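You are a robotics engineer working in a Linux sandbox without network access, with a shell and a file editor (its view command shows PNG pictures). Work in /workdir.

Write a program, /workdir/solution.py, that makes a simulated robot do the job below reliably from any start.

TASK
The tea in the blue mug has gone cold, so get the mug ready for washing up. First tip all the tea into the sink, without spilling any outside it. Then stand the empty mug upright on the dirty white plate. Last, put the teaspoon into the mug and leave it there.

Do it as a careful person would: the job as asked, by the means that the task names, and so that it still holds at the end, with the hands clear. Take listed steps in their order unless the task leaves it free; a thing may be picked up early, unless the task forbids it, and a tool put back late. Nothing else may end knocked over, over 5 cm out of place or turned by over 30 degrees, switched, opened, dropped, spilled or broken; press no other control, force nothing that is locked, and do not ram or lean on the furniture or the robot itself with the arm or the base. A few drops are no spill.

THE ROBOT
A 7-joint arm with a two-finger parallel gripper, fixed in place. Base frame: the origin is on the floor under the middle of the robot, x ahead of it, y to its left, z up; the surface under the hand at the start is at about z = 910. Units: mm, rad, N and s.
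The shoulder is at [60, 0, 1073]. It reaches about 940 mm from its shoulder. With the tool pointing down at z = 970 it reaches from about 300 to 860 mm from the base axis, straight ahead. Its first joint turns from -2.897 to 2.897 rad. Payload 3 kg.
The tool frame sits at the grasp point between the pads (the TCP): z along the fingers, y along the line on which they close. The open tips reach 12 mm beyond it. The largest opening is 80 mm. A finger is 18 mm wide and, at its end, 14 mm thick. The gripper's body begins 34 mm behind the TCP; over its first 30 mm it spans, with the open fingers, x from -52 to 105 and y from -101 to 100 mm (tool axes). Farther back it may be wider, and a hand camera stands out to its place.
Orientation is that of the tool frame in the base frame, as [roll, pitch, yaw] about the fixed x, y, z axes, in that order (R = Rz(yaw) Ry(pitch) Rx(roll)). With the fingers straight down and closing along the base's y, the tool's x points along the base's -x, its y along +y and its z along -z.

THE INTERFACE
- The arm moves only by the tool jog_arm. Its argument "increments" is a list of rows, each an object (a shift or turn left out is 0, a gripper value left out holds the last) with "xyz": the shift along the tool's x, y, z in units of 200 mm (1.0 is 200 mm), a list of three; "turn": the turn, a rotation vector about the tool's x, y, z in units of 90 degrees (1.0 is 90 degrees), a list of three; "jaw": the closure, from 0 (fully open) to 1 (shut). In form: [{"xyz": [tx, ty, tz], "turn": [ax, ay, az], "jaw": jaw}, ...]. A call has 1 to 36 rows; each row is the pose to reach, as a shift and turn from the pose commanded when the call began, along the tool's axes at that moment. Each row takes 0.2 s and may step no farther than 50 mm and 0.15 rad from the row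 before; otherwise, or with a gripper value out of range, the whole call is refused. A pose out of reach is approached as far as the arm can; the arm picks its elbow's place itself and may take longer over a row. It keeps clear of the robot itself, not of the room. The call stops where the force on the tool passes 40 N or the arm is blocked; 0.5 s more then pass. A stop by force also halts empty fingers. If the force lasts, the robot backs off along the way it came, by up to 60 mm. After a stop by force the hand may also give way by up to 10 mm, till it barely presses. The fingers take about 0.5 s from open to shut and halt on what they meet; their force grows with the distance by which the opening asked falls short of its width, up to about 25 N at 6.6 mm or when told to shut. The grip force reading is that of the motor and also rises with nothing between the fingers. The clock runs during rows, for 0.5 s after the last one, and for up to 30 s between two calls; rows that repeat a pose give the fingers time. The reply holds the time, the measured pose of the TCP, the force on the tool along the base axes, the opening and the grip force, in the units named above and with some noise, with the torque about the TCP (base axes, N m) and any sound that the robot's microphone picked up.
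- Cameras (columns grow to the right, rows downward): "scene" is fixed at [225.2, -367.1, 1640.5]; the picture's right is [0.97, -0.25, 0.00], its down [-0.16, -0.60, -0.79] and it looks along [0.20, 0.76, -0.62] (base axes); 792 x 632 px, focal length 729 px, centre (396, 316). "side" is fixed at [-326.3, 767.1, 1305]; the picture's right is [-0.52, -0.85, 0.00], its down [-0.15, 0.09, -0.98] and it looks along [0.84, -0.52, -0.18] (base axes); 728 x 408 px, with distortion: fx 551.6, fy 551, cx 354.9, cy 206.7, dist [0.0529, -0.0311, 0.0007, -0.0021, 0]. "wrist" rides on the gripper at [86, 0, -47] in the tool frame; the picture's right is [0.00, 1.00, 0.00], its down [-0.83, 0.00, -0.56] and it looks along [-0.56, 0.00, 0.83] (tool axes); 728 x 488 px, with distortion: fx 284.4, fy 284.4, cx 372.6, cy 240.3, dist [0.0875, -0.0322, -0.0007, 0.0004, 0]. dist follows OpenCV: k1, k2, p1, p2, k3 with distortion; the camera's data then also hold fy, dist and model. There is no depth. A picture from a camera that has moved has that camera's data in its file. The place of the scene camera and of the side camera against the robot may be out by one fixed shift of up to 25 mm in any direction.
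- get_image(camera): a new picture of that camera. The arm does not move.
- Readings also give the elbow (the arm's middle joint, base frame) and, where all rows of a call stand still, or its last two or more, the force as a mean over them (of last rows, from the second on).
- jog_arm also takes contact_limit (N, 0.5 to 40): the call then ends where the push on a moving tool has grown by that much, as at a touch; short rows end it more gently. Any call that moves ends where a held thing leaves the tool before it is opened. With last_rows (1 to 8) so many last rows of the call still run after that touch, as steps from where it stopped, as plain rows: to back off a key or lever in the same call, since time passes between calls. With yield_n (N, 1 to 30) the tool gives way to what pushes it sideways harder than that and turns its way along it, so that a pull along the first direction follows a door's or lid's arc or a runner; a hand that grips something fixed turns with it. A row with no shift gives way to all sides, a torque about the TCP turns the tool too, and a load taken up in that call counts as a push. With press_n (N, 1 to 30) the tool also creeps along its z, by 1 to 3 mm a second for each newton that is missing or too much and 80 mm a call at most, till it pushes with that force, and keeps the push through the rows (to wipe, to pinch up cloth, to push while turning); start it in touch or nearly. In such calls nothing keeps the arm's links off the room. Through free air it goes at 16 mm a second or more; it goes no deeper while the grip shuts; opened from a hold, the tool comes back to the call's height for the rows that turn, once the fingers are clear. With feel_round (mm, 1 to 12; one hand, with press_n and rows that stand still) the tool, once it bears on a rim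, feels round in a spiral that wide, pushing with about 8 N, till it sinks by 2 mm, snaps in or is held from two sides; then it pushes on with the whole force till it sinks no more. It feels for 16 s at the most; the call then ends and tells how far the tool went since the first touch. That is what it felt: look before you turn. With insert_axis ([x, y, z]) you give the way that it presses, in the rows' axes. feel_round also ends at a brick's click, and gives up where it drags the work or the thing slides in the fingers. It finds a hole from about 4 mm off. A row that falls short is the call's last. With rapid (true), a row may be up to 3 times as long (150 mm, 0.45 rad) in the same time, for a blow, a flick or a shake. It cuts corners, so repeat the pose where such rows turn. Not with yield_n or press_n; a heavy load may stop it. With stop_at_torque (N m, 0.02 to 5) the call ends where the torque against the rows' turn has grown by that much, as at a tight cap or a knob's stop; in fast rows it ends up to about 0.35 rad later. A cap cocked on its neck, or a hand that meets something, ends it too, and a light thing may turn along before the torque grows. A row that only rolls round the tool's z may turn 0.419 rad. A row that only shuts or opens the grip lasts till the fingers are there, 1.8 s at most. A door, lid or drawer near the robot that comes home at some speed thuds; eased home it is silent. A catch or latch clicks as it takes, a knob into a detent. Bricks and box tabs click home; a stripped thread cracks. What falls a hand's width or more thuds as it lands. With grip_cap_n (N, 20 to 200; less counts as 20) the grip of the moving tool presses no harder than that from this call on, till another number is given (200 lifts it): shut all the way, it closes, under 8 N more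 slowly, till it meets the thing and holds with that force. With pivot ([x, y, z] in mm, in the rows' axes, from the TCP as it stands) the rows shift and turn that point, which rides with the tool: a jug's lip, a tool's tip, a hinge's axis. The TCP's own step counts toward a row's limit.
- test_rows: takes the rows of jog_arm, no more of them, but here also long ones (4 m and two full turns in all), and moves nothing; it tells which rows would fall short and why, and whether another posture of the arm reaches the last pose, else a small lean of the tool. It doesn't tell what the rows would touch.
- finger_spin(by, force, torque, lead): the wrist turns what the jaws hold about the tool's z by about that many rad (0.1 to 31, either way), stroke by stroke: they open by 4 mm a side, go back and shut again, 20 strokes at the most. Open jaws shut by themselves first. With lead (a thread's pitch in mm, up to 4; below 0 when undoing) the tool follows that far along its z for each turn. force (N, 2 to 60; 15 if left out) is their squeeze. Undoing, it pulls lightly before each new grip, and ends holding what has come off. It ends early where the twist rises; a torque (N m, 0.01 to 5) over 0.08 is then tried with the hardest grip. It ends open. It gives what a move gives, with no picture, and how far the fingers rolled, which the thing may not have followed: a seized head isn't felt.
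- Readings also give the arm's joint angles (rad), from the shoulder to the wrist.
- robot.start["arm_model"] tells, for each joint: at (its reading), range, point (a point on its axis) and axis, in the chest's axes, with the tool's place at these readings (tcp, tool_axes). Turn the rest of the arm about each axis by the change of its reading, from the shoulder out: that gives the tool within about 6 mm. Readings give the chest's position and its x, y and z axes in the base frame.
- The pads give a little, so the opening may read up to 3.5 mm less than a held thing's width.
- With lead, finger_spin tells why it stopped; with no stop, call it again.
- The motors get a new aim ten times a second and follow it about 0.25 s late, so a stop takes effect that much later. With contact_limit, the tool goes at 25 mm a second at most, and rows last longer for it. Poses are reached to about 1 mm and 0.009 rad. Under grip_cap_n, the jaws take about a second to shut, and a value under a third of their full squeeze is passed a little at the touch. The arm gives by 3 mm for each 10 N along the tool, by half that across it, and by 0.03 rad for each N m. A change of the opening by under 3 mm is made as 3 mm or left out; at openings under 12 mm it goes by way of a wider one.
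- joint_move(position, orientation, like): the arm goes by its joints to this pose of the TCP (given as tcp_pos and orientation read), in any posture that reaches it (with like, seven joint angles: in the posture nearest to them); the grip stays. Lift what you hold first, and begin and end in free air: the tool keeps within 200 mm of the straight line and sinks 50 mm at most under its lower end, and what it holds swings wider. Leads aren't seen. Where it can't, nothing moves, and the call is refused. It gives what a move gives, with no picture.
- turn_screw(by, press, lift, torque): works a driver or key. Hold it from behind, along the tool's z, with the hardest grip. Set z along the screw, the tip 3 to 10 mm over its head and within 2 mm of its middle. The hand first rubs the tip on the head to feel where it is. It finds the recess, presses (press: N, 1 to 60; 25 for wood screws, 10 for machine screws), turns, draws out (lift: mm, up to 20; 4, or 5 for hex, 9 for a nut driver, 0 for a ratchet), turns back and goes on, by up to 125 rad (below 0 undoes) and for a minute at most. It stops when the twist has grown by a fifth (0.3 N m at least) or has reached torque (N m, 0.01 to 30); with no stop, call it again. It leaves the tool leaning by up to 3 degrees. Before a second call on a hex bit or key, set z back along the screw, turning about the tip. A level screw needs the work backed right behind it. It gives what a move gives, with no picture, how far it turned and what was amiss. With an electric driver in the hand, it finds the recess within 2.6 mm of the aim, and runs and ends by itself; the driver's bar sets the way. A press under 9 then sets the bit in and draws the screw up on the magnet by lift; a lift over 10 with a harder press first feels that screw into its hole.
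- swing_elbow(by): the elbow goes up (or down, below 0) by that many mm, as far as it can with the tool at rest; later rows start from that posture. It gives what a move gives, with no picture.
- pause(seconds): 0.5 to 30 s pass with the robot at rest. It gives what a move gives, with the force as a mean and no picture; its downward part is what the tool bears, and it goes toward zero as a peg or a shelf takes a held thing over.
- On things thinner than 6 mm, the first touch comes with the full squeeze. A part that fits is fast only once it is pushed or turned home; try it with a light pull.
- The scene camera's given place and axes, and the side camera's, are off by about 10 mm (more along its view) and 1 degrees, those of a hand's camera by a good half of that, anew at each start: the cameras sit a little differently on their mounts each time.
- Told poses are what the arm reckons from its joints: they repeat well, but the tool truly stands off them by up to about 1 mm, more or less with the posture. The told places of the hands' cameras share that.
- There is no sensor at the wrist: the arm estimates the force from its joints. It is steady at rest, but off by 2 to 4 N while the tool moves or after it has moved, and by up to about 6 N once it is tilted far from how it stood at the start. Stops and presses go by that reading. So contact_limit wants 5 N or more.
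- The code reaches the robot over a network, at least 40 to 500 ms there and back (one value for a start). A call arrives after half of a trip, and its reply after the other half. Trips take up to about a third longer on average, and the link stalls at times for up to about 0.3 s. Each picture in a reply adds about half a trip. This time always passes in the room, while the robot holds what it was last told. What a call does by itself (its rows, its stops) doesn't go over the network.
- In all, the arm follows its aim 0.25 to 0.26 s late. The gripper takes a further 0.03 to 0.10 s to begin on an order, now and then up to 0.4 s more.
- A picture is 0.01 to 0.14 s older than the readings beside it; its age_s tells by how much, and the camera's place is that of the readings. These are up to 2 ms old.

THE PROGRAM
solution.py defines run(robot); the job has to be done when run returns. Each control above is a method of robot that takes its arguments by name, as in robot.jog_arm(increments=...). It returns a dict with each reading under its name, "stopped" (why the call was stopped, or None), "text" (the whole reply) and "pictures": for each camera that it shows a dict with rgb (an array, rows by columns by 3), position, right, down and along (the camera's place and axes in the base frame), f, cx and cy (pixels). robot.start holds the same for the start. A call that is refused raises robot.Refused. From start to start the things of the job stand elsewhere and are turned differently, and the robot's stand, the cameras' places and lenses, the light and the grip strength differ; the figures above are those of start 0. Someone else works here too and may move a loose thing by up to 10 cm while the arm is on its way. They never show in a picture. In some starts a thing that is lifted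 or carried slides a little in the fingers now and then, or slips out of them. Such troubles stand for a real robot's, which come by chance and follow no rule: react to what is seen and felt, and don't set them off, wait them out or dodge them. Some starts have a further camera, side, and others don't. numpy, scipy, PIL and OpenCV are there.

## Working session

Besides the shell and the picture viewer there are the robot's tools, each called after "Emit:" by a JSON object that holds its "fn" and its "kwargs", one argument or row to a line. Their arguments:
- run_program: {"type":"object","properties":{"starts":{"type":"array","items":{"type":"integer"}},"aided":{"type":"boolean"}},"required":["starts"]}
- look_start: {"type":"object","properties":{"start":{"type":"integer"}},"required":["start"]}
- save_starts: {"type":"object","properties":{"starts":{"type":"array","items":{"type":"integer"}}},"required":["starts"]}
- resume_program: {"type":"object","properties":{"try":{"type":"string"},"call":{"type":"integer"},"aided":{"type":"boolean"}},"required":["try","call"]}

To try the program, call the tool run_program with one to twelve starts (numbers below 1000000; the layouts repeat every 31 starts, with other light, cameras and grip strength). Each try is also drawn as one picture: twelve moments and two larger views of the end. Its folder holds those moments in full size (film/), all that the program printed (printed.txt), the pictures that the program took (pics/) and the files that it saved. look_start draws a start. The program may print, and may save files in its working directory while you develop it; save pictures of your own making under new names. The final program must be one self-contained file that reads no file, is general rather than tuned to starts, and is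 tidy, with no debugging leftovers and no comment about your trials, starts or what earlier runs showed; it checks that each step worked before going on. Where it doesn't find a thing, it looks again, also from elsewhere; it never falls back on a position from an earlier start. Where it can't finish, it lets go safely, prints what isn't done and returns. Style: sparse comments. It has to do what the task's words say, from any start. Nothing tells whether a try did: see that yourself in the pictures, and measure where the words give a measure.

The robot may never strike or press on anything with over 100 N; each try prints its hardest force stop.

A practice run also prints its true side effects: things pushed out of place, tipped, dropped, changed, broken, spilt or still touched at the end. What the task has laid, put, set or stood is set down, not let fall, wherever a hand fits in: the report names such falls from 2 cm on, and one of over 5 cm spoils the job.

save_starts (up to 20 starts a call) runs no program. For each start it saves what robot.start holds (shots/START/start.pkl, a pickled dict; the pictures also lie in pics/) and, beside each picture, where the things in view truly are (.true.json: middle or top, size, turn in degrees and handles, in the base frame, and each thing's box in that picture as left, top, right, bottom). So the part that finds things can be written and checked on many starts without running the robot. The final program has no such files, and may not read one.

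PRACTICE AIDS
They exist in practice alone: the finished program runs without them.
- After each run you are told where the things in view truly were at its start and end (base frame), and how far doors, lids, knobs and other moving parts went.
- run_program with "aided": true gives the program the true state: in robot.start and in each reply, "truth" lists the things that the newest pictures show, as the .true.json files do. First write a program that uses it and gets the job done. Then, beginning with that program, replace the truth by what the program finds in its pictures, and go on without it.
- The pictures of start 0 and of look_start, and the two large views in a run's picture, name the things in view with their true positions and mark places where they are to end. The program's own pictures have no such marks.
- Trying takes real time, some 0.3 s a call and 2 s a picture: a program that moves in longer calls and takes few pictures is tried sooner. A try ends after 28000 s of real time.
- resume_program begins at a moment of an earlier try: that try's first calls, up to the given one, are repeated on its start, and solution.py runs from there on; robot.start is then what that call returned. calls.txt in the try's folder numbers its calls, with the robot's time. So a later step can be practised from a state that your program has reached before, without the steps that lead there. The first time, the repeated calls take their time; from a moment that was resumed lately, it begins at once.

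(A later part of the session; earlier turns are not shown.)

Emit:
{"fn": "run_program", "kwargs": {
  "starts": [193,194,195,196,197,198,199,220,221,222,223,224]
}}

```text
start 193: the program ran to its end; ended at 318 s after 149 calls; force stops 0; side effects: none; picture: runs/045_start193/film.png
truly, at the start (base frame, mm): mug middle [373.0, 228.0, 957.0], turned -22.0 degrees; sink bowl middle [257.0, 637.0, 752.0], turned -45.0 degrees; side plate middle [549.0, 66.0, 920.0], turned 90.0 degrees; teaspoon middle [580.0, 344.0, 917.0], turned 166.0 degrees; soap pump middle [594.0, 559.0, 1037.0], slid to -0.0 (shut 0.0, open 13.0); tap spout middle [367.0, 747.0, 1182.0], turned to 0.0 degrees (shut 0.0, open 60.0)
truly, at the end (base frame, mm): mug middle [645.0, 34.0, 964.0], turned -32.0 degrees; sink bowl middle [257.0, 637.0, 752.0], turned -45.0 degrees; side plate middle [629.0, 42.0, 920.0], turned 90.0 degrees; teaspoon middle [631.0, 60.0, 984.0], turned -91.0 degrees; lid middle [832.0, 68.0, 1111.0], turned -40.0 degrees; steel milk jug middle [735.0, -90.0, 965.0], turned -145.0 degrees; long life milk carton middle [832.0, 68.0, 1011.0], turned -40.0 degrees; lid middle [832.0, 322.0, 1017.0], turned -45.0 degrees; tea tin middle [832.0, 322.0, 966.0], turned -45.0 degrees
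truly, parts that move: soap pump slides from 0 (shut) to 13 (open) mm: -0 at the start, -0 to -0 on the way, -0 at the end; tap spout turns from 0 (shut) to 60 (open) degrees: 0 at the start, 0 to 0 on the way, 0 at the end; tap lever turns from 0 (shut) to 40 (open) degrees: 0 at the start, 0 to 0 on the way, 0 at the end
Setback: the mug slid in the fingers
Setback: the mug slid in the fingers
Setback: the mug slid in the fingers

start 194: the program ran to its end; ended at 216 s after 94 calls; force stops 0; side effects: none; picture: runs/045_start194/film.png
truly, at the start (base frame, mm): mug middle [403.0, 212.0, 957.0], turned 179.0 degrees; sink bowl middle [293.0, 673.0, 752.0], turned -45.0 degrees; side plate middle [633.0, 168.0, 920.0], turned 45.0 degrees; teaspoon middle [612.0, 429.0, 917.0], turned -54.0 degrees; soap pump middle [630.0, 595.0, 1037.0], slid to -0.0 (shut 0.0, open 13.0); tap spout middle [403.0, 783.0, 1182.0], turned to 0.0 degrees (shut 0.0, open 60.0)
truly, at the end (base frame, mm): mug middle [650.0, 166.0, 964.0], turned -2.0 degrees; sink bowl middle [293.0, 673.0, 752.0], turned -45.0 degrees; side plate middle [633.0, 168.0, 920.0], turned 45.0 degrees; teaspoon middle [641.0, 183.0, 985.0], turned -121.0 degrees; lid middle [867.0, 103.0, 1111.0], turned -40.0 degrees; steel milk jug middle [747.0, -31.0, 965.0], turned -145.0 degrees; long life milk carton middle [867.0, 103.0, 1011.0], turned -40.0 degrees; lid middle [867.0, 358.0, 1017.0], turned -45.0 degrees; tea tin middle [867.0, 358.0, 966.0], turned -45.0 degrees; dish brush middle [707.0, 424.0, 930.0], turned 135.0 degrees
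truly, parts that move: soap pump slides from 0 (shut) to 13 (open) mm: -0 at the start, -0 to -0 on the way, -0 at the end; tap spout turns from 0 (shut) to 60 (open) degrees: 0 at the start, 0 to 0 on the way, 0 at the end; tap lever turns from 0 (shut) to 40 (open) degrees: 0 at the start, 0 to 0 on the way, 0 at the end

start 195: the program ran to its end; ended at 201 s after 84 calls; force stops 0; side effects: none; picture: runs/045_start195/film.png
truly, at the start (base frame, mm): mug middle [221.0, 300.0, 957.0], turned 10.0 degrees; sink bowl middle [186.0, 708.0, 752.0], turned -45.0 degrees; side plate middle [401.0, 180.0, 920.0], turned 150.0 degrees; teaspoon middle [575.0, 310.0, 917.0], turned -5.0 degrees
truly, at the end (base frame, mm): mug middle [388.0, 192.0, 964.0], turned 130.0 degrees; sink bowl middle [186.0, 708.0, 752.0], turned -45.0 degrees; side plate middle [401.0, 180.0, 920.0], turned 150.0 degrees; teaspoon middle [399.0, 195.0, 985.0], turned -90.0 degrees; steel milk jug middle [567.0, -27.0, 965.0], turned -145.0 degrees; lid middle [761.0, 139.0, 1111.0], turned -40.0 degrees; long life milk carton middle [761.0, 139.0, 1011.0], turned -40.0 degrees
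truly, parts that move: tap spout turns from 0 (shut) to 60 (open) degrees: 0 at the start, 0 to 0 on the way, 0 at the end; soap pump slides from 0 (shut) to 13 (open) mm: -0 at the start, -0 to -0 on the way, -0 at the end; tap lever turns from 0 (shut) to 40 (open) degrees: 0 at the start, 0 to 0 on the way, 0 at the end

start 196: the program ran to its end; ended at 193 s after 85 calls; force stops 0; side effects: none; picture: runs/045_start196/film.png
truly, at the start (base frame, mm): mug middle [384.0, 394.0, 957.0], turned -163.0 degrees; sink bowl middle [222.0, 673.0, 752.0], turned -45.0 degrees; side plate middle [613.0, 173.0, 920.0], turned 38.0 degrees; teaspoon middle [442.0, 289.0, 917.0], turned 30.0 degrees; lid middle [796.0, 103.0, 1111.0], turned -40.0 degrees; long life milk carton middle [796.0, 103.0, 1011.0], turned -40.0 degrees
truly, at the end (base frame, mm): mug middle [629.0, 179.0, 964.0], turned 26.0 degrees; sink bowl middle [222.0, 673.0, 752.0], turned -45.0 degrees; side plate middle [613.0, 173.0, 920.0], turned 38.0 degrees; teaspoon middle [618.0, 187.0, 984.0], turned -106.0 degrees; lid middle [796.0, 103.0, 1111.0], turned -40.0 degrees; long life milk carton middle [796.0, 103.0, 1011.0], turned -40.0 degrees; steel milk jug middle [690.0, -45.0, 965.0], turned -145.0 degrees; lid middle [796.0, 358.0, 1017.0], turned -45.0 degrees; tea tin middle [796.0, 358.0, 966.0], turned -45.0 degrees; dish brush middle [636.0, 424.0, 930.0], turned 135.0 degrees
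truly, parts that move: tap spout turns from 0 (shut) to 60 (open) degrees: 0 at the start, 0 to 0 on the way, 0 at the end; soap pump slides from 0 (shut) to 13 (open) mm: -0 at the start, -0 to -0 on the way, -0 at the end; tap lever turns from 0 (shut) to 40 (open) degrees: 0 at the start, 0 to 0 on the way, 0 at the end; left service counter cupboard door turns from 0 (shut) to 94 (open) degrees: 0 at the start, 0 to 0 on the way, 0 at the end

start 197: the program ran to its end; ended at 205 s after 83 calls; force stops 0; side effects: none; picture: runs/045_start197/film.png
truly, at the start (base frame, mm): mug middle [298.0, 323.0, 957.0], turned 148.0 degrees; sink bowl middle [222.0, 673.0, 752.0], turned -45.0 degrees; side plate middle [444.0, 187.0, 920.0], turned 130.0 degrees; teaspoon middle [482.0, 390.0, 917.0], turned -26.0 degrees
truly, at the end (base frame, mm): mug middle [464.0, 187.0, 964.0], turned -2.0 degrees; sink bowl middle [222.0, 673.0, 752.0], turned -45.0 degrees; side plate middle [444.0, 187.0, 920.0], turned 130.0 degrees; teaspoon middle [446.0, 205.0, 985.0], turned -90.0 degrees; steel milk jug middle [606.0, -59.0, 965.0], turned -145.0 degrees; lid middle [796.0, 103.0, 1111.0], turned -40.0 degrees; dish brush middle [636.0, 424.0, 930.0], turned 135.0 degrees; long life milk carton middle [796.0, 103.0, 1011.0], turned -40.0 degrees
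truly, parts that move: tap spout turns from 0 (shut) to 60 (open) degrees: 0 at the start, 0 to 0 on the way, 0 at the end; soap pump slides from 0 (shut) to 13 (open) mm: -0 at the start, -0 to -0 on the way, -0 at the end; tap lever turns from 0 (shut) to 40 (open) degrees: 0 at the start, 0 to 0 on the way, 0 at the end

start 198: the program ran to its end; ended at 305 s after 115 calls; force stops 0; side effects: none; picture: runs/045_start198/film.png
truly, at the start (base frame, mm): mug middle [293.0, 297.0, 957.0], turned 132.0 degrees; sink bowl middle [187.0, 708.0, 752.0], turned -45.0 degrees; side plate middle [566.0, 247.0, 920.0], turned -148.0 degrees; teaspoon middle [472.0, 596.0, 917.0], turned -140.0 degrees
truly, at the end (base frame, mm): mug middle [563.0, 265.0, 964.0], turned 91.0 degrees; sink bowl middle [187.0, 708.0, 752.0], turned -45.0 degrees; side plate middle [566.0, 247.0, 920.0], turned -148.0 degrees; teaspoon middle [563.0, 266.0, 986.0], turned -87.0 degrees; lid middle [761.0, 138.0, 1111.0], turned -40.0 degrees; steel milk jug middle [592.0, -2.0, 965.0], turned -145.0 degrees; long life milk carton middle [761.0, 138.0, 1011.0], turned -40.0 degrees; lid middle [761.0, 393.0, 1017.0], turned -45.0 degrees; dish brush middle [601.0, 459.0, 930.0], turned 135.0 degrees; tea tin middle [761.0, 393.0, 966.0], turned -45.0 degrees; washing-up liquid middle [669.0, 542.0, 1022.0], turned -35.0 degrees; soap pump middle [524.0, 630.0, 1037.0], slid to -0.0 (shut 0.0, open 13.0)
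truly, parts that move: tap spout turns from 0 (shut) to 60 (open) degrees: 0 at the start, 0 to 0 on the way, 0 at the end; soap pump slides from 0 (shut) to 13 (open) mm: -0 at the start, -0 to -0 on the way, -0 at the end; tap lever turns from 0 (shut) to 40 (open) degrees: 0 at the start, 0 to 0 on the way, 0 at the end
Setback: the arm fell short

start 199: the program ran to its end; ended at 300 s after 129 calls; force stops 0; side effects: none; picture: runs/045_start199/film.png
truly, at the start (base frame, mm): mug middle [278.0, 259.0, 957.0], turned -15.0 degrees; sink bowl middle [222.0, 673.0, 752.0], turned -45.0 degrees; side plate middle [504.0, 162.0, 920.0], turned 71.0 degrees; teaspoon middle [552.0, 378.0, 917.0], turned 124.0 degrees; lid middle [796.0, 103.0, 1111.0], turned -40.0 degrees; steel milk jug middle [697.0, 32.0, 965.0], turned -145.0 degrees; long life milk carton middle [796.0, 103.0, 1011.0], turned -40.0 degrees
truly, at the end (base frame, mm): mug middle [522.0, 157.0, 964.0], turned -22.0 degrees; sink bowl middle [222.0, 673.0, 752.0], turned -45.0 degrees; side plate middle [504.0, 162.0, 920.0], turned 71.0 degrees; teaspoon middle [502.0, 184.0, 988.0], turned -82.0 degrees; steel milk jug middle [697.0, 32.0, 965.0], turned -145.0 degrees; lid middle [796.0, 103.0, 1111.0], turned -40.0 degrees; long life milk carton middle [796.0, 103.0, 1011.0], turned -40.0 degrees; dish brush middle [636.0, 424.0, 930.0], turned 135.0 degrees
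truly, parts that move: tap spout turns from 0 (shut) to 60 (open) degrees: 0 at the start, 0 to 0 on the way, 0 at the end; soap pump slides from 0 (shut) to 13 (open) mm: -0 at the start, -0 to -0 on the way, -0 at the end; tap lever turns from 0 (shut) to 40 (open) degrees: 0 at the start, 0 to 0 on the way, 0 at the end
Setback: the mug slid in the fingers

start 220: the program ran to its end; ended at 210 s after 95 calls; force stops 0; side effects: none; picture: runs/045_start220/film.png
truly, at the start (base frame, mm): mug middle [305.0, 301.0, 957.0], turned -127.0 degrees; sink bowl middle [222.0, 673.0, 752.0], turned -45.0 degrees; side plate middle [503.0, 129.0, 920.0], turned 43.0 degrees; teaspoon middle [385.0, 228.0, 917.0], turned -143.0 degrees; lid middle [796.0, 103.0, 1111.0], turned -40.0 degrees; steel milk jug middle [595.0, -69.0, 965.0], turned -145.0 degrees; long life milk carton middle [796.0, 103.0, 1011.0], turned -40.0 degrees; lid middle [796.0, 358.0, 1017.0], turned -45.0 degrees
truly, at the end (base frame, mm): mug middle [520.0, 136.0, 964.0], turned 31.0 degrees; sink bowl middle [222.0, 673.0, 752.0], turned -45.0 degrees; side plate middle [503.0, 129.0, 920.0], turned 43.0 degrees; teaspoon middle [511.0, 146.0, 987.0], turned -107.0 degrees; steel milk jug middle [595.0, -69.0, 965.0], turned -145.0 degrees; lid middle [796.0, 103.0, 1111.0], turned -40.0 degrees; long life milk carton middle [796.0, 103.0, 1011.0], turned -40.0 degrees; dish brush middle [636.0, 424.0, 930.0], turned 135.0 degrees
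truly, parts that move: tap spout turns from 0 (shut) to 60 (open) degrees: 0 at the start, 0 to 0 on the way, 0 at the end; soap pump slides from 0 (shut) to 13 (open) mm: -0 at the start, -0 to -0 on the way, -0 at the end; tap lever turns from 0 (shut) to 40 (open) degrees: 0 at the start, 0 to 0 on the way, 0 at the end; left service counter cupboard door turns from 0 (shut) to 94 (open) degrees: 0 at the start, 0 to 0 on the way, 0 at the end

start 221: the program ran to its end; ended at 345 s after 153 calls; force stops 0; side effects: none; picture: runs/045_start221/film.png
truly, at the start (base frame, mm): mug middle [408.0, 377.0, 957.0], turned 45.0 degrees; sink bowl middle [257.0, 637.0, 752.0], turned -45.0 degrees; side plate middle [477.0, 146.0, 920.0], turned 85.0 degrees; teaspoon middle [651.0, 228.0, 917.0], turned -35.0 degrees
truly, at the end (base frame, mm): mug middle [465.0, 161.0, 964.0], turned 127.0 degrees; sink bowl middle [257.0, 637.0, 752.0], turned -45.0 degrees; side plate middle [477.0, 146.0, 920.0], turned 85.0 degrees; teaspoon middle [479.0, 165.0, 986.0], turned -84.0 degrees; steel milk jug middle [720.0, -15.0, 965.0], turned -145.0 degrees; lid middle [832.0, 68.0, 1111.0], turned -40.0 degrees
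truly, parts that move: tap spout turns from 0 (shut) to 60 (open) degrees: 0 at the start, 0 to 0 on the way, 0 at the end; soap pump slides from 0 (shut) to 13 (open) mm: -0 at the start, -0 to -0 on the way, -0 at the end; tap lever turns from 0 (shut) to 40 (open) degrees: 0 at the start, 0 to 0 on the way, 0 at the end
Setback: the spoon left the fingers
Setback: the spoon left the fingers
Setback: the spoon doesn't keep still in the fingers

start 222: the program ran to its end; ended at 241 s after 93 calls; force stops 0; side effects: none; picture: runs/045_start222/film.png
truly, at the start (base frame, mm): mug middle [454.0, 353.0, 957.0], turned -60.0 degrees; sink bowl middle [257.0, 708.0, 752.0], turned -45.0 degrees; side plate middle [556.0, 170.0, 920.0], turned -132.0 degrees; teaspoon middle [651.0, 349.0, 917.0], turned -57.0 degrees; steel milk jug middle [714.0, 2.0, 965.0], turned -145.0 degrees
truly, at the end (base frame, mm): mug middle [568.0, 162.0, 964.0], turned -24.0 degrees; sink bowl middle [257.0, 708.0, 752.0], turned -45.0 degrees; side plate middle [556.0, 170.0, 920.0], turned -132.0 degrees; teaspoon middle [558.0, 189.0, 986.0], turned -105.0 degrees; steel milk jug middle [714.0, 2.0, 965.0], turned -145.0 degrees; lid middle [832.0, 138.0, 1111.0], turned -40.0 degrees; long life milk carton middle [832.0, 138.0, 1011.0], turned -40.0 degrees
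truly, parts that move: tap spout turns from 0 (shut) to 60 (open) degrees: 0 at the start, 0 to 0 on the way, 0 at the end; soap pump slides from 0 (shut) to 13 (open) mm: -0 at the start, -0 to -0 on the way, -0 at the end; tap lever turns from 0 (shut) to 40 (open) degrees: 0 at the start, 0 to 0 on the way, 0 at the end

start 223: the program ran to its end; ended at 1032 s after 493 calls; force stops 0; side effects: none; picture: runs/045_start223/film.png
truly, at the start (base frame, mm): mug middle [162.0, -416.0, 957.0], turned -128.0 degrees; sink bowl middle [708.0, -257.0, 752.0], turned -135.0 degrees; side plate middle [227.0, -618.0, 920.0], turned -119.0 degrees; teaspoon middle [430.0, -519.0, 917.0], turned 129.0 degrees; lid middle [139.0, -831.0, 1111.0], turned -130.0 degrees; steel milk jug middle [1.0, -665.0, 965.0], turned 125.0 degrees; long life milk carton middle [139.0, -831.0, 1011.0], turned -130.0 degrees
truly, at the end (base frame, mm): mug middle [473.0, -452.0, 957.0], turned 88.0 degrees; sink bowl middle [708.0, -257.0, 752.0], turned -135.0 degrees; side plate middle [227.0, -618.0, 920.0], turned -119.0 degrees; teaspoon middle [430.0, -519.0, 917.0], turned 129.0 degrees; dish brush middle [460.0, -672.0, 930.0], turned 45.0 degrees; soap pump middle [630.0, -594.0, 1037.0], slid to -0.0 (shut 0.0, open 13.0); washing-up liquid middle [542.0, -739.0, 1022.0], turned -125.0 degrees; lid middle [393.0, -831.0, 1017.0], turned -135.0 degrees; tea tin middle [393.0, -831.0, 966.0], turned -135.0 degrees; tap lever middle [831.0, -464.0, 982.0], turned to 0.0 degrees (shut 0.0, open 40.0); tap spout middle [818.0, -367.0, 1182.0], turned to 0.0 degrees (shut 0.0, open 60.0)
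truly, parts that move: tap spout turns from 0 (shut) to 60 (open) degrees: 0 at the start, 0 to 0 on the way, 0 at the end; soap pump slides from 0 (shut) to 13 (open) mm: -0 at the start, -0 to -0 on the way, -0 at the end; tap lever turns from 0 (shut) to 40 (open) degrees: 0 at the start, 0 to 0 on the way, 0 at the end
Setback: no clear way to the plate
Setback: no clear way to the plate
Setback: no clear way to the plate
Setback: no clear way to the plate
Setback: no clear way to the plate
Setback: no clear way to the plate
Setback: no clear way to the plate
Setback: no clear way to the plate
Setback: no clear way to the plate
Setback: no clear way to the plate
Setback: no clear way to the plate
Setback: no clear way to the plate
Setback: no clear way to the plate
Setback: no clear way to the plate
Setback: no clear way to the plate
Setback: no clear way to the plate
Setback: no clear way to the plate
Setback: no clear way to the plate
Setback: no clear way to the plate
Setback: no clear way to the plate
Setback: no clear way to the plate
Setback: no clear way to the plate
Setback: no clear way to the plate
Setback: no clear way to the plate
Setback: no clear way to the plate
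Setback: no clear way to the plate
Setback: no clear way to the plate
Setback: no clear way to the plate
Setback: no clear way to the plate
Setback: no clear way to the plate
Not done: the mug is not on the plate; the spoon is not in the mug

start 224: the program ran to its end; ended at 229 s after 98 calls; force stops 0; side effects: none; picture: runs/045_start224/film.png
truly, at the start (base frame, mm): mug middle [373.0, 228.0, 957.0], turned -22.0 degrees; sink bowl middle [257.0, 637.0, 752.0], turned -45.0 degrees; side plate middle [549.0, 66.0, 920.0], turned 90.0 degrees; teaspoon middle [580.0, 344.0, 917.0], turned 166.0 degrees
truly, at the end (base frame, mm): mug middle [567.0, 65.0, 964.0], turned -11.0 degrees; sink bowl middle [257.0, 637.0, 752.0], turned -45.0 degrees; side plate middle [549.0, 66.0, 920.0], turned 90.0 degrees; teaspoon middle [556.0, 84.0, 985.0], turned -105.0 degrees; lid middle [832.0, 68.0, 1111.0], turned -40.0 degrees; steel milk jug middle [735.0, -90.0, 965.0], turned -145.0 degrees; long life milk carton middle [832.0, 68.0, 1011.0], turned -40.0 degrees
truly, parts that move: tap spout turns from 0 (shut) to 60 (open) degrees: 0 at the start, 0 to 0 on the way, 0 at the end; soap pump slides from 0 (shut) to 13 (open) mm: -0 at the start, -0 to -0 on the way, -0 at the end; tap lever turns from 0 (shut) to 40 (open) degrees: 0 at the start, 0 to 0 on the way, 0 at the end
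```

View /workdir/runs/045_start223/film.png

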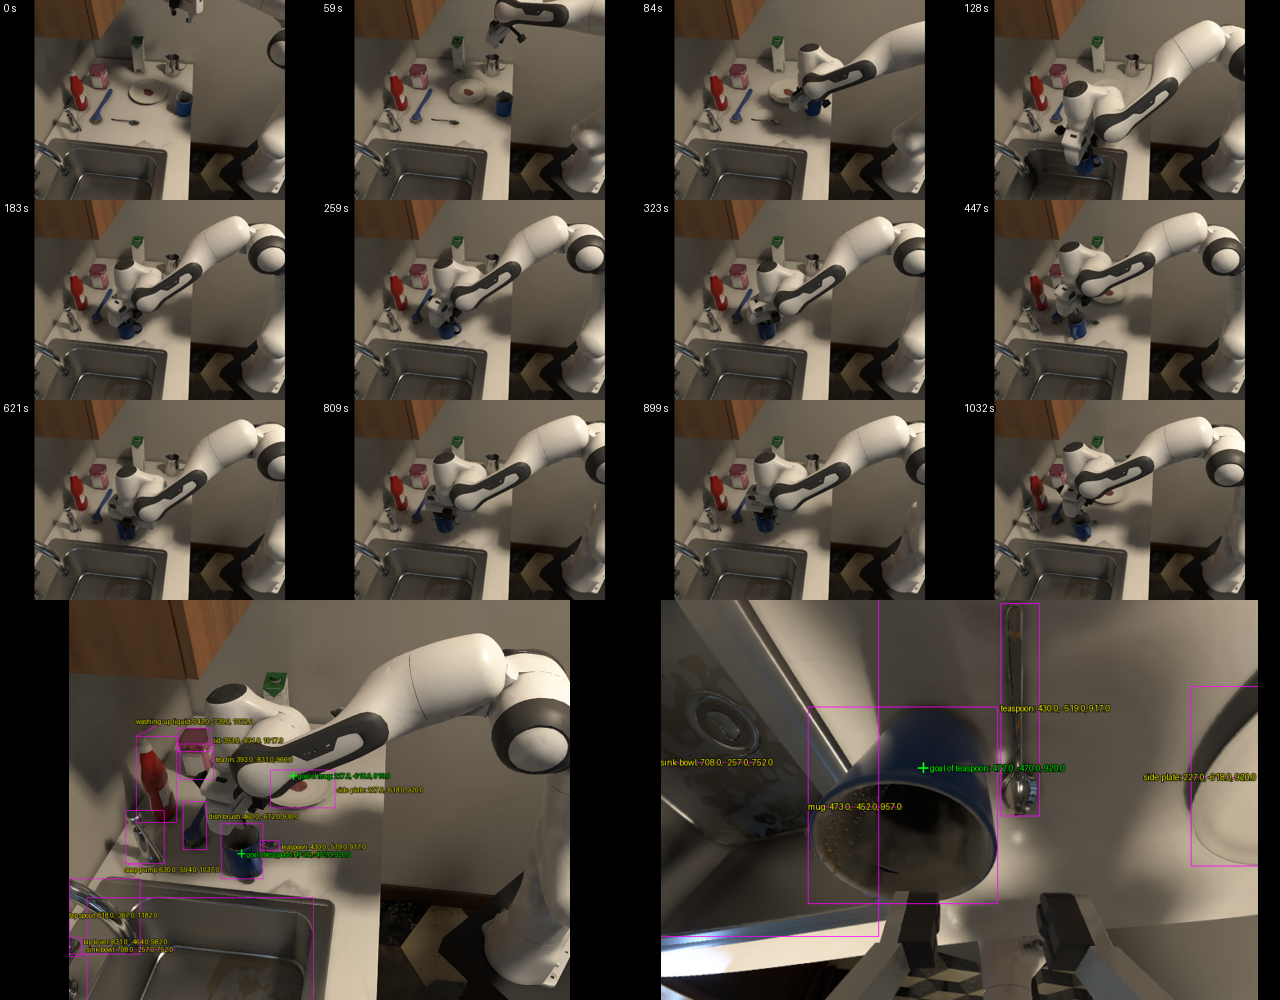

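```bash
cd /workdir && cp solution.py solution_v40_final.py && cp -r src src_v40 && sed -n 420,485p solution.py && sed -n 900,960p solution.py && sed -n 1090,1425p solution.py
```

```text
                    break
        return min(found, key=lambda pair: pair[0], default=(0, None))[1]

    def detours(self, first, last):
        """Corner points of possible routes; the flag marks the leg on which the hand turns."""
        a, b = first[0], last[0]
        yield [(b, True)]
        top = max(a[2], b[2])
        for z in (top, top + 18, top + 45, top + 110):
            corners = [(at_height(a, z), False), (at_height(b, z), True), (b, False)]
            starts = [a] + [point for point, _ in corners]
            yield [c for c, before in zip(corners, starts) if c[1] or np.linalg.norm(c[0] - before) > 1]
        for height in (160, 230):
            open_air = self.room.world([np.clip(self.room.local((a + b) / 2)[0], 150, 480), -170, height])
            yield [(open_air, True), (b, False)]
            yield [(open_air, False), (b, True)]
            if max(a[2], b[2]) < open_air[2]:
                yield [(at_height(a, open_air[2]), False), (open_air, False), (open_air, True),
                       (at_height(b, open_air[2]), False), (b, False)]

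    def rows(self, poses):
        return [{"xyz": (self.axes.T @ (tcp - self.tcp) / 200).tolist(),
                 "turn": (rotvec_of(self.axes.T @ axes) / (math.pi / 2)).tolist()} for tcp, axes in poses]

    def move(self, legs, step=42.0, turn=0.13, **options):
        """Run the legs with gentle starts and stops; False if the arm was stopped or fell short."""
        for leg in legs:
            rows = steps_needed(leg, step, turn) * math.pi / 2
            calls = 1 + int(rows / 36)
            eased = (1 - np.cos(np.linspace(0, math.pi, 2 + int(rows / calls))[1:])) / 2
            for call in range(calls):
                poses = [leg((call + u) / calls) for u in eased]
                lag = self.tcp - leg(call / calls)[0], rotvec_of(self.axes @ leg(call / calls)[1].T)
                poses = [(tcp + left * lag[0], turned(left * lag[1]) @ axes)
                         for (tcp, axes), left in zip(poses, 1 - eased)]
                self.read(self.robot.jog_arm(increments=self.rows(poses), **options))
                if self.reply["stopped"] or np.linalg.norm(self.tcp - poses[-1][0]) > 10 \
                        or np.linalg.norm(rotvec_of(self.axes.T @ poses[-1][1])) > 0.08:
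                    return False
        return True

    def shift(self, by, **options):
        return self.move([straight(self.pose, shifted(self.pose, by))], **options)

    def unwind(self):
        """Go from a strained posture to an easy one, here or before the counter, along a path that suits the joints."""
        def toward(joints, start=self.joints):
            return lambda u: self.chain.forward(start + u * (joints - start))[:2]

        places = [self.tcp + 40 * UP] + [self.room.world([x, -270, 290]) for x in (250, 500)]
        postures = [self.posture((place, pointing_down(yaw * DEG))) for place in places for yaw in range(0, 360, 60)]
        plans = [self.extend(self.here(), toward(joints)) for joints in postures if joints is not None]
        enough = strain(self.joints) / 2
        plans = [plan for plan in plans if plan and plan.clearance > 12 and strain(plan.joints) < enough]
        if plans:
            self.move(max(plans, key=lambda plan: plan.clearance).legs, step=30, turn=0.1)

    def grip(self, opening):
        self.read(self.robot.jog_arm(increments=[{"jaw": 1 - opening / 80}] * 4))

    def wait(self, seconds):
        self.read(self.robot.pause(seconds=seconds))


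# ---------------------------------------------------------------- pictures

    return found


# ---------------------------------------------------------------- finding what else stands about

def depth_points(view, others):
    """Points on the sharp detail of a picture, from pictures taken a little to its side with the same turn."""
    offsets = (grid(*map(np.arange, view.open.shape))[..., ::-1] - view.centre) / view.focal
    rays = np.pad(offsets, ((0, 0), (0, 0), (0, 1)), constant_values=1) @ view.axes

    def straightened(other):
        pixels = other.project(other.origin + 100 * rays)
        image = np.stack([other.pick(m, pixels) for m in (other.light, 2 * other.red, other.blue)], -1)
        return image - cv2.GaussianBlur(image, (0, 0), 3), other.visible(pixels).astype(np.float32)

    window = lambda image: cv2.blur(image, (7, 7))
    (image, seen), pairs = straightened(view), [straightened(other) for other in others]
    detail = window(np.abs(image).sum(2))
    cells = np.nonzero((detail > 0.02) & (np.abs(image).sum(2) > detail) & (window(seen) > 0.99))
    nearness = np.arange(1 / 1100, 1 / 140, 6e-5)
    costs = np.zeros((len(nearness), len(cells[0])), np.float32)
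    for other, (second, second_seen) in zip(others, pairs):
        baseline = view.axes[:2] @ (other.origin - view.origin) * view.focal
        for k, shift in enumerate(np.outer(nearness, baseline)):
            moved = lambda picture: cv2.warpAffine(picture, np.c_[np.eye(2), shift], seen.shape[::-1])
            cost = window(cv2.absdiff(image, moved(second)) @ np.ones(3, np.float32))[cells] / detail[cells]
            costs[k] += np.where(moved(second_seen)[cells] > 0.99, np.minimum(cost, 1), 0.7)
    best, columns = np.clip(costs.argmin(0), 1, len(nearness) - 2), np.arange(costs.shape[1])
    before, least, after = (costs[best + k, columns] for k in (-1, 0, 1))
    rival = np.where(np.abs(np.arange(len(nearness))[:, None] - best) > 3, costs, 9).min(0)
    depth = 1 / (nearness[best] + 3e-5 * np.clip((before - after) / (before + after - 2 * least + 1e-6), -1, 1))
    return (view.origin + rays[cells] * depth[:, None])[(least < 1.25) & (rival - least > 0.2)]


def raised_points(view, others, room):
    """The points that stand out from the counter; blue ones count from lower down."""
    points = depth_points(view, others)
    points = points[room.on_counter(points, 12)]
    blue = view.sample(view.blue, points)[0] > 0.2
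    flat = np.abs(points[:, 2] - COUNTER) < 14
    points[:, 2] -= np.percentile(points[flat, 2], 35) - COUNTER if flat.sum() > 100 else 0
    return points[points[:, 2] > COUNTER + np.where(blue, 5, 19)]


def find_clutter(points, room):
    """Group the raised points that the room doesn't explain into things, filled downward and, if tall, backward."""
    points = points[room.distance(points, ("counter", "clutter")) > 15]
    points = points[cKDTree(points).query_ball_point(points, 8, return_length=True) > 14]
    tall = points[points[:, 2] > COUNTER + 150]
    points = np.vstack([points] + [tall + depth * room.axes[:, 1] for depth in range(7, 57, 7)])
    corner = room.origin[:2] - 1500
    tops = np.zeros((600, 600))
    np.maximum.at(tops, tuple(np.clip(np.round((points[:, :2] - corner) / 5).astype(int), 0, 599).T), points[:, 2])
    labels, count = ndimage.label(ndimage.binary_dilation(tops > 0))
    groups = [np.argwhere((labels == k + 1) & (tops > 0)) for k in range(count)]
    return [np.array([(*(corner + 5 * cell), z) for cell in cells for z in np.arange(tops[tuple(cell)], COUNTER, -8)])
            for cells in groups if len(cells) >= 20]


# ---------------------------------------------------------------- things in the hand, and checks



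# ---------------------------------------------------------------- the job

# Where the hand stops to look round: place in the kitchen, the way it looks and its pitch.
LOOKOUTS = [(170, -220, 300, 115, 0), (170, -90, 250, 20, 0), (380, -210, 290, 100, -5), (570, -240, 270, 65, -10)]
# Where the lip is kept over the basin, and the way that the tea runs.
POURS = [(100, -90, 205), (100, -110, 190), (70, -110, 190), (100, -70, 220), (90, -90, 175)]
CAMERA = np.array([86.0, 0.0, -47.0])
GRIP_DEPTH, MUG_OPENING, CARRY_HEIGHT, FULL_TILT, SPOON_LEAN = 29.0, 36.0, 37.0, 105 * DEG, 20 * DEG
# How much higher a spoon lies that has fallen onto the plate, and how far from the plate the mug is out of the way.
ON_PLATE, ASIDE = 16.0, 250.0
TRIES = 30

# A pose to go to, poses to follow in straight lines from there, and what the caller wants to know of it.
Option = namedtuple("Option", "cost poses detail", defaults=[None])
Sighting = namedtuple("Sighting", "spoon score")
SpoonGrip = namedtuple("SpoonGrip", "along pitch opening")


def mug_hulls(mug):
    across = np.cross(mug.axis, mug.ear)
    ring = np.array([mug.ear * math.cos(a) + across * math.sin(a) for a in np.arange(16) * math.pi / 8])
    body = np.vstack([mug.foot + (MUG_RADIUS + 2) * ring + level * mug.axis for level in np.linspace(0, MUG_HEIGHT, 5)])
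    return [body, (ear_points(mug)[:, None] + 9 * ring).reshape(-1, 3)]


def spoon_hulls(spoon):
    corners = np.vstack([np.eye(3), -np.eye(3)])
    return [np.vstack([spoon_point(spoon, along) + radius * corners for along in ends])
            for radius, ends in ((6, (0, 100)), (16, (108, 128)))]


def spoon_pose(spoon, grip):
    """The tool's pose for this grip on a lying spoon, with the fingertips on what it lies on."""
    pitch = grip.pitch * DEG
    return (spoon_point(spoon, grip.along) + UP * (12 * math.cos(pitch) + 9 * math.sin(pitch)),
            pointing_down(bearing(spoon.axis), pitch))


class Job:
    def __init__(self, robot):
        self.robot, self.arm = robot, Arm(robot)
        self.random = np.random.default_rng(0)
        self.mount = np.zeros(6)
        self.snags = self.pours = 0
        self.mug_views, self.missed = [], []
        self.held = self.gripped = self.first_seen = self.along = None
        self.surveyed = self.emptied = self.on_plate = self.spoon_in = False
        self.mug_doubted = self.plate_crowded = self.plate_cleared = False

    @property
    def room(self):
        return self.arm.room

    def work(self):
        if self.room is None:
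            self.find_kitchen()
        if not self.surveyed:
            self.survey()
        if self.room.mug is None or self.room.plate is None:
            self.search()
        if self.plate_crowded:
            self.clear_plate()
        if not self.on_plate:
            self.take_mug()
            if not self.emptied:
                self.pour()
            self.stand_mug()
        self.inspect()
        if not self.spoon_in:
            self.take_spoon()
            self.put_in_spoon()
            self.inspect()
        if not self.spoon_in:
            raise Failure("the spoon doesn't show in the mug")
        self.withdraw(self.room.axes @ [0, -60, 80])

    def undone(self):
        steps = [(self.emptied, "the tea is not poured out"), (self.on_plate, "the mug is not on the plate"),
                 (self.spoon_in, "the spoon is not in the mug")]
        return [words for done, words in steps if not done] or ["the hand is not drawn back"]

    # ---- moving

    def drive(self, legs, **options):
        if not self.arm.move(legs, **options):
            self.check_hold()
            raise Failure(self.arm.reply["stopped"] or "the arm fell short")

    def choose(self, options, what, **shape):
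        """The cheapest option that the arm can follow, and the way to it. Snags shuffle the order."""
        shuffle, least, best = 0.3 * min(self.snags, 6), math.inf, None
        options = [option._replace(cost=option.cost + shuffle * self.random.random()) for option in options]
        for option in sorted(options, key=lambda option: option.cost)[:14]:
            if option.cost >= least:
                break
            rest = plan = self.arm.route(option.poses[0])
            for pose in option.poses[1:]:
                rest = self.arm.direct(rest, pose, **shape)
            if rest and (rest is plan or rest.clearance > min(2, plan.clearance - 1)):
                cost = option.cost + max(rest.strain - strain(self.arm.joints) - 0.3, 0)
                if cost < least:
                    least, best = cost, (option, plan)
        if best is None:
            raise NoWay(what)
        return best

    def go(self, pose):
        self.drive(self.choose([Option(0, [pose])], "a lookout")[1].legs)

    def touch_down(self, depth):
        """Lower the hand till it meets something; how far it went, or None if it met nothing."""
        top = self.arm.tcp[2]
        self.arm.shift(-depth * UP, step=3, contact_limit=6)
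        return top - self.arm.tcp[2] if self.arm.reply["stopped"] else None

    def withdraw(self, by):
        """Move straight away, as far as there is room."""
        arm, touch = self.arm, ("counter", "mug", "plate", "spoon")
        least = min(arm.clearance([arm.pose], touch) - 2, 4)
        for share in (1, 0.7, 0.4, 0.2):
            plan = arm.direct(arm.here(), shifted(arm.pose, share * by), touch=touch)
            if plan and plan.clearance > least:
                return self.drive(plan.legs, step=18)

    def back_out(self, enough=15.0):
        """Where the hand is close to something, move it into the open; a held thing stays over the counter."""
        arm, room = self.arm, self.room
        room_left = arm.clearance([arm.pose])
        if room_left > enough:
            return
        ways = [100 * room.axes @ unit(way) for way in grid([-1, 0, 1], [-1, 0], [0, 0.3, 1]).reshape(-1, 3)]
        ways = [by for by in ways if by.any() and (self.held is None or room.on_counter(arm.tcp + by, 40))]
        plans = [arm.direct(arm.here(), shifted(arm.pose, by)) for by in ways]
        plans = [plan for plan in plans if plan and plan.clearance > room_left - 4]
        if plans:
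            self.drive(max(plans, key=lambda plan: plan.clearance + arm.clearance([plan.pose]) / 10).legs, step=18)

    def rise_to(self, height):
        if self.arm.tcp[2] < COUNTER + height - 5:
            self.withdraw(UP * (COUNTER + height - self.arm.tcp[2]))

    def hold(self, thing):
        self.held = thing
        shape = mug_balls if isinstance(thing, Mug) else spoon_balls
        self.arm.load = NO_LOAD if thing is None else shape(thing)

    def holding(self):
        return self.held is not None and self.arm.width > (2.5 if isinstance(self.held, Mug) else 0.6)

    def check_hold(self):
        if self.held and not self.holding():
            raise Slip(f"the {type(self.held).__name__.lower()} left the fingers")

    # ---- looking

    def look(self):
        picture = self.robot.get_image(camera="wrist")["pictures"]["wrist"]
        return View(picture, self.arm.pose, self.arm.width).remount(self.mount)

    def lookout(self, x, y, z, look, pitch):
        return self.room.world([x, y, z]), pointing_down(self.room.yaw + (look + 180) * DEG, pitch * DEG)

    def look_down_on(self, target, heights):
        options = []
        for (k, height), pitch, yaw in itertools.product(enumerate(heights), (25, 5), np.arange(0, 360, 30) * DEG):
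            axes = pointing_down(yaw, pitch * DEG)
            pose = target + UP * height + (45 - pitch) * heading(yaw) - axes @ CAMERA, axes
            room_left = self.arm.clearance([pose])
            if room_left > 12:
                cost = self.arm.effort(pose) + 0.6 * k + 0.5 * (pitch < 25) + max(30 - room_left, 0) / 30
                options.append(Option(cost, [pose]))
        self.drive(self.choose(options, "a view from above")[1].legs)
        return self.look()

    def overview(self):
        """Fresh pictures of the counter, each time from somewhat other places."""
        views = []
        for lookout in LOOKOUTS[1:]:
            plan = self.arm.route(self.lookout(*(lookout + self.random.uniform(-1, 1, 5) * [60, 30, 20, 30, 5])))
            if plan:
                self.drive(plan.legs)
                views.append(self.look())
        if not views:
            raise NoWay("a lookout")
        return views

    def unblocked(self, views):
        """The views without the tall things that hide the counter."""
        things = [thing for thing in self.room.clutter if thing[:, 2].max() > COUNTER + 65]
        mug = in_room(self.held, self.arm.pose) if isinstance(self.held, Mug) else self.room.mug
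        return [view.without(things + (mug_hulls(mug) if mug else [])) for view in views]

    def aim_at_sink(self, turn, nearer):
        """Turn the camera to the sink, or past it, from a roomy place near where the hand began."""
        arm, room, options = self.arm, self.room, []
        began = np.array(self.robot.start["tcp_pos"], float)
        place = began + np.clip(gap(began, room.origin) - 400, 0, nearer) * unit(at_height(room.origin - began, 0))
        for aside, back in itertools.product((0, -70, 70), (0, 50, 100, 150, 200)):
            tcp = place + room.axes @ [aside, -back, 0]
            pitch = np.clip(35 * DEG - math.atan2(gap(tcp, room.origin), tcp[2] - COUNTER), -25 * DEG, 0)
            pose = tcp, pointing_down(bearing(tcp - room.origin) + turn * DEG, pitch * (turn < 90))
            options.append(Option((back + abs(aside)) / 100 + max(50 - arm.clearance([pose]), 0) / 15, [pose]))
        self.back_out(45)
        with contextlib.suppress(NoWay):
            self.drive(self.choose(options, "a view of the sink")[1].legs)

    def find_kitchen(self):
        """Guess the kitchen's place from the pictures so far, and confirm it in one that is aimed at the sink."""
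        arm, pictures = self.arm, self.robot.start["pictures"]
        arm.grip(0)
        views = [View(pictures["scene"]), self.look()]
        for looks in (((0, 0), (0, 100), (120, 0), (240, 0)), ((0, 0), (30, 100))):
            guess = guess_room(views)
            for turn, nearer in looks:
                arm.room = guess
                try:
                    self.aim_at_sink(turn, nearer)
                finally:
                    arm.room = None
                views.append(self.look())
                room, support = fit_room(views[-1:], guess, 60)
                if support > 0.38:
                    arm.room = room
                    return
        raise Failure("the sink is not found")

    def survey(self):
        """Find the things and what else stands about; the mug also serves to true up the camera."""
        arm, views, triples = self.arm, [], []
        for k, lookout in enumerate(LOOKOUTS):
            self.go(self.lookout(*lookout))
            views.append(self.look())
            if k >= 2:
                middle = arm.pose
                for axis in views[-1].axes[:2]:
                    self.go(shifted(middle, 45 * axis))
                    views.append(self.look())
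                triples.append(views[-3:])
        foot, score = search_mug(views, self.counter_places(8))
        mounts = np.pad([[0, 0, 0], [6, 6, 6], [6, -6, -6], [-6, 6, -6], [-6, -6, 6]], ((0, 0), (0, 3)))
        foot, mount, support = fit_mount(views, foot, mounts)
        if score > 0.3 and support > 0.5:
            self.mount = mount
        for view in views:
            view.remount(self.mount)
        room, support = fit_room(views[:2], self.room, 30)
        if support < 0.35:
            arm.room = None
            raise Failure("the sink is not where it seemed to be")
        arm.room = room
        self.spot_mug(views)
        points = np.vstack([raised_points(view, others, room) for view, *others in triples])
        room.set_clutter(find_clutter(points[points[:, 2] > COUNTER + 45], room))
        self.spot_plate(views)
        if room.mug is None or room.plate is None:
            room.set_clutter([])
            raise Failure("mug or plate is not found")
        room.set_clutter(find_clutter(points, room))
        room.spoon = self.sight_spoon(views[:3] + views[5:6], 0.3)[0].spoon
        self.surveyed = True

    def search(self):
        views = self.overview()
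        self.room.mug = self.room.plate = None
        self.spot_mug(views)
        self.spot_plate(views)
        if self.room.mug is None or self.room.plate is None:
            raise Failure("no upright mug is found" if self.room.mug is None else "the plate is not found")

    def counter_places(self, spacing):
        across, back = np.arange(BASIN[2], SIDE_WALL, spacing), np.arange(FRONT_EDGE, BACK_WALL, spacing)
        places = self.room.world(grid(across, back, [0]))
        return places[self.room.on_counter(places, 10)]

    def spot_mug(self, views):
        """Note where the mug stands now; True if that is where it stood."""
        room, before, places = self.room, self.room.mug, self.counter_places(8)
        if before:
            places = places[np.linalg.norm(places - before.foot, axis=1) < 170]
        foot, score = search_mug(views, places)
        fits = []
        for guess in [foot] * int(score > 0.3) + ([before.foot] if before else []):
            raised = room.plate is not None and gap(guess, room.plate) < 65
            fits.append(standing_mug(views, at_height(guess, COUNTER + PLATE_FLOOR * raised)))
        foot, support = max(fits, key=lambda fit: fit[1], default=(None, 0))
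        stayed = support > 0.45 and before is not None and gap(foot, before.foot) < 8
        self.mug_views = (self.mug_views if stayed else []) + views
        known = before.ear if stayed else None
        room.mug = Mug(foot, UP, find_ear(self.mug_views, foot, known)) if support > 0.45 else None
        return stayed and angle_between(room.mug.ear, before.ear) < 20 * DEG

    def spot_plate(self, views, least=0.55):
        """Note where the plate lies now, if it shows; True if it does."""
        centre, support = find_plate(self.unblocked(views), self.room, self.room.plate)
        if support > least:
            self.room.plate = centre
        return support > least

    def sight_spoon(self, views, least, near=None):
        """Where the spoon may lie, the likeliest first and None last."""
        found = []
        for spoon, score in find_spoons(self.unblocked(views), self.room, near):
            among_shadows = gap(spoon_point(spoon, 117), self.room.plate) < PLATE_RADIUS + 15
            misses = sum(gap(spoon.end, end) < 20 for end in self.missed)
            if self.room.over_plate(spoon) and not misses:
                spoon = spoon._replace(end=spoon.end + UP * ON_PLATE)
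            found.append(Sighting(spoon, score - 0.08 * among_shadows - 0.12 * misses))
        return sorted((one for one in found if one.score > least), key=lambda one: -one.score) + [Sighting(None, 0)]

    def inspect(self):
        """Look into the mug: it has to stand on the plate and be empty. Also notes whether the spoon is in it."""
        room = self.room
        view = self.look_down_on(room.mug.foot, (255, 230, 205))
        self.spot_mug([view])
        self.on_plate = False
        if room.mug is None:
            raise Failure("the mug is not where it was left")
        if not self.spot_plate([view]):
            room.plate = None
            raise Failure("the plate doesn't show round the mug")
        if gap(room.mug.foot, room.plate) > 30:
            raise Failure("the mug stands off the middle of the plate")
        self.on_plate = True
        spoon, score = leaning_spoon(view, room.mug)
        self.spoon_in = self.along is not None and score > 0.6
        if self.spoon_in:
            room.spoon = spoon
        elif shows_tea(view, room.mug) and self.pours < 2:
            self.emptied = self.on_plate = False
            raise Failure("there is still tea in the mug")

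    # ---- the mug

    def mug_grips(self, mug):
```

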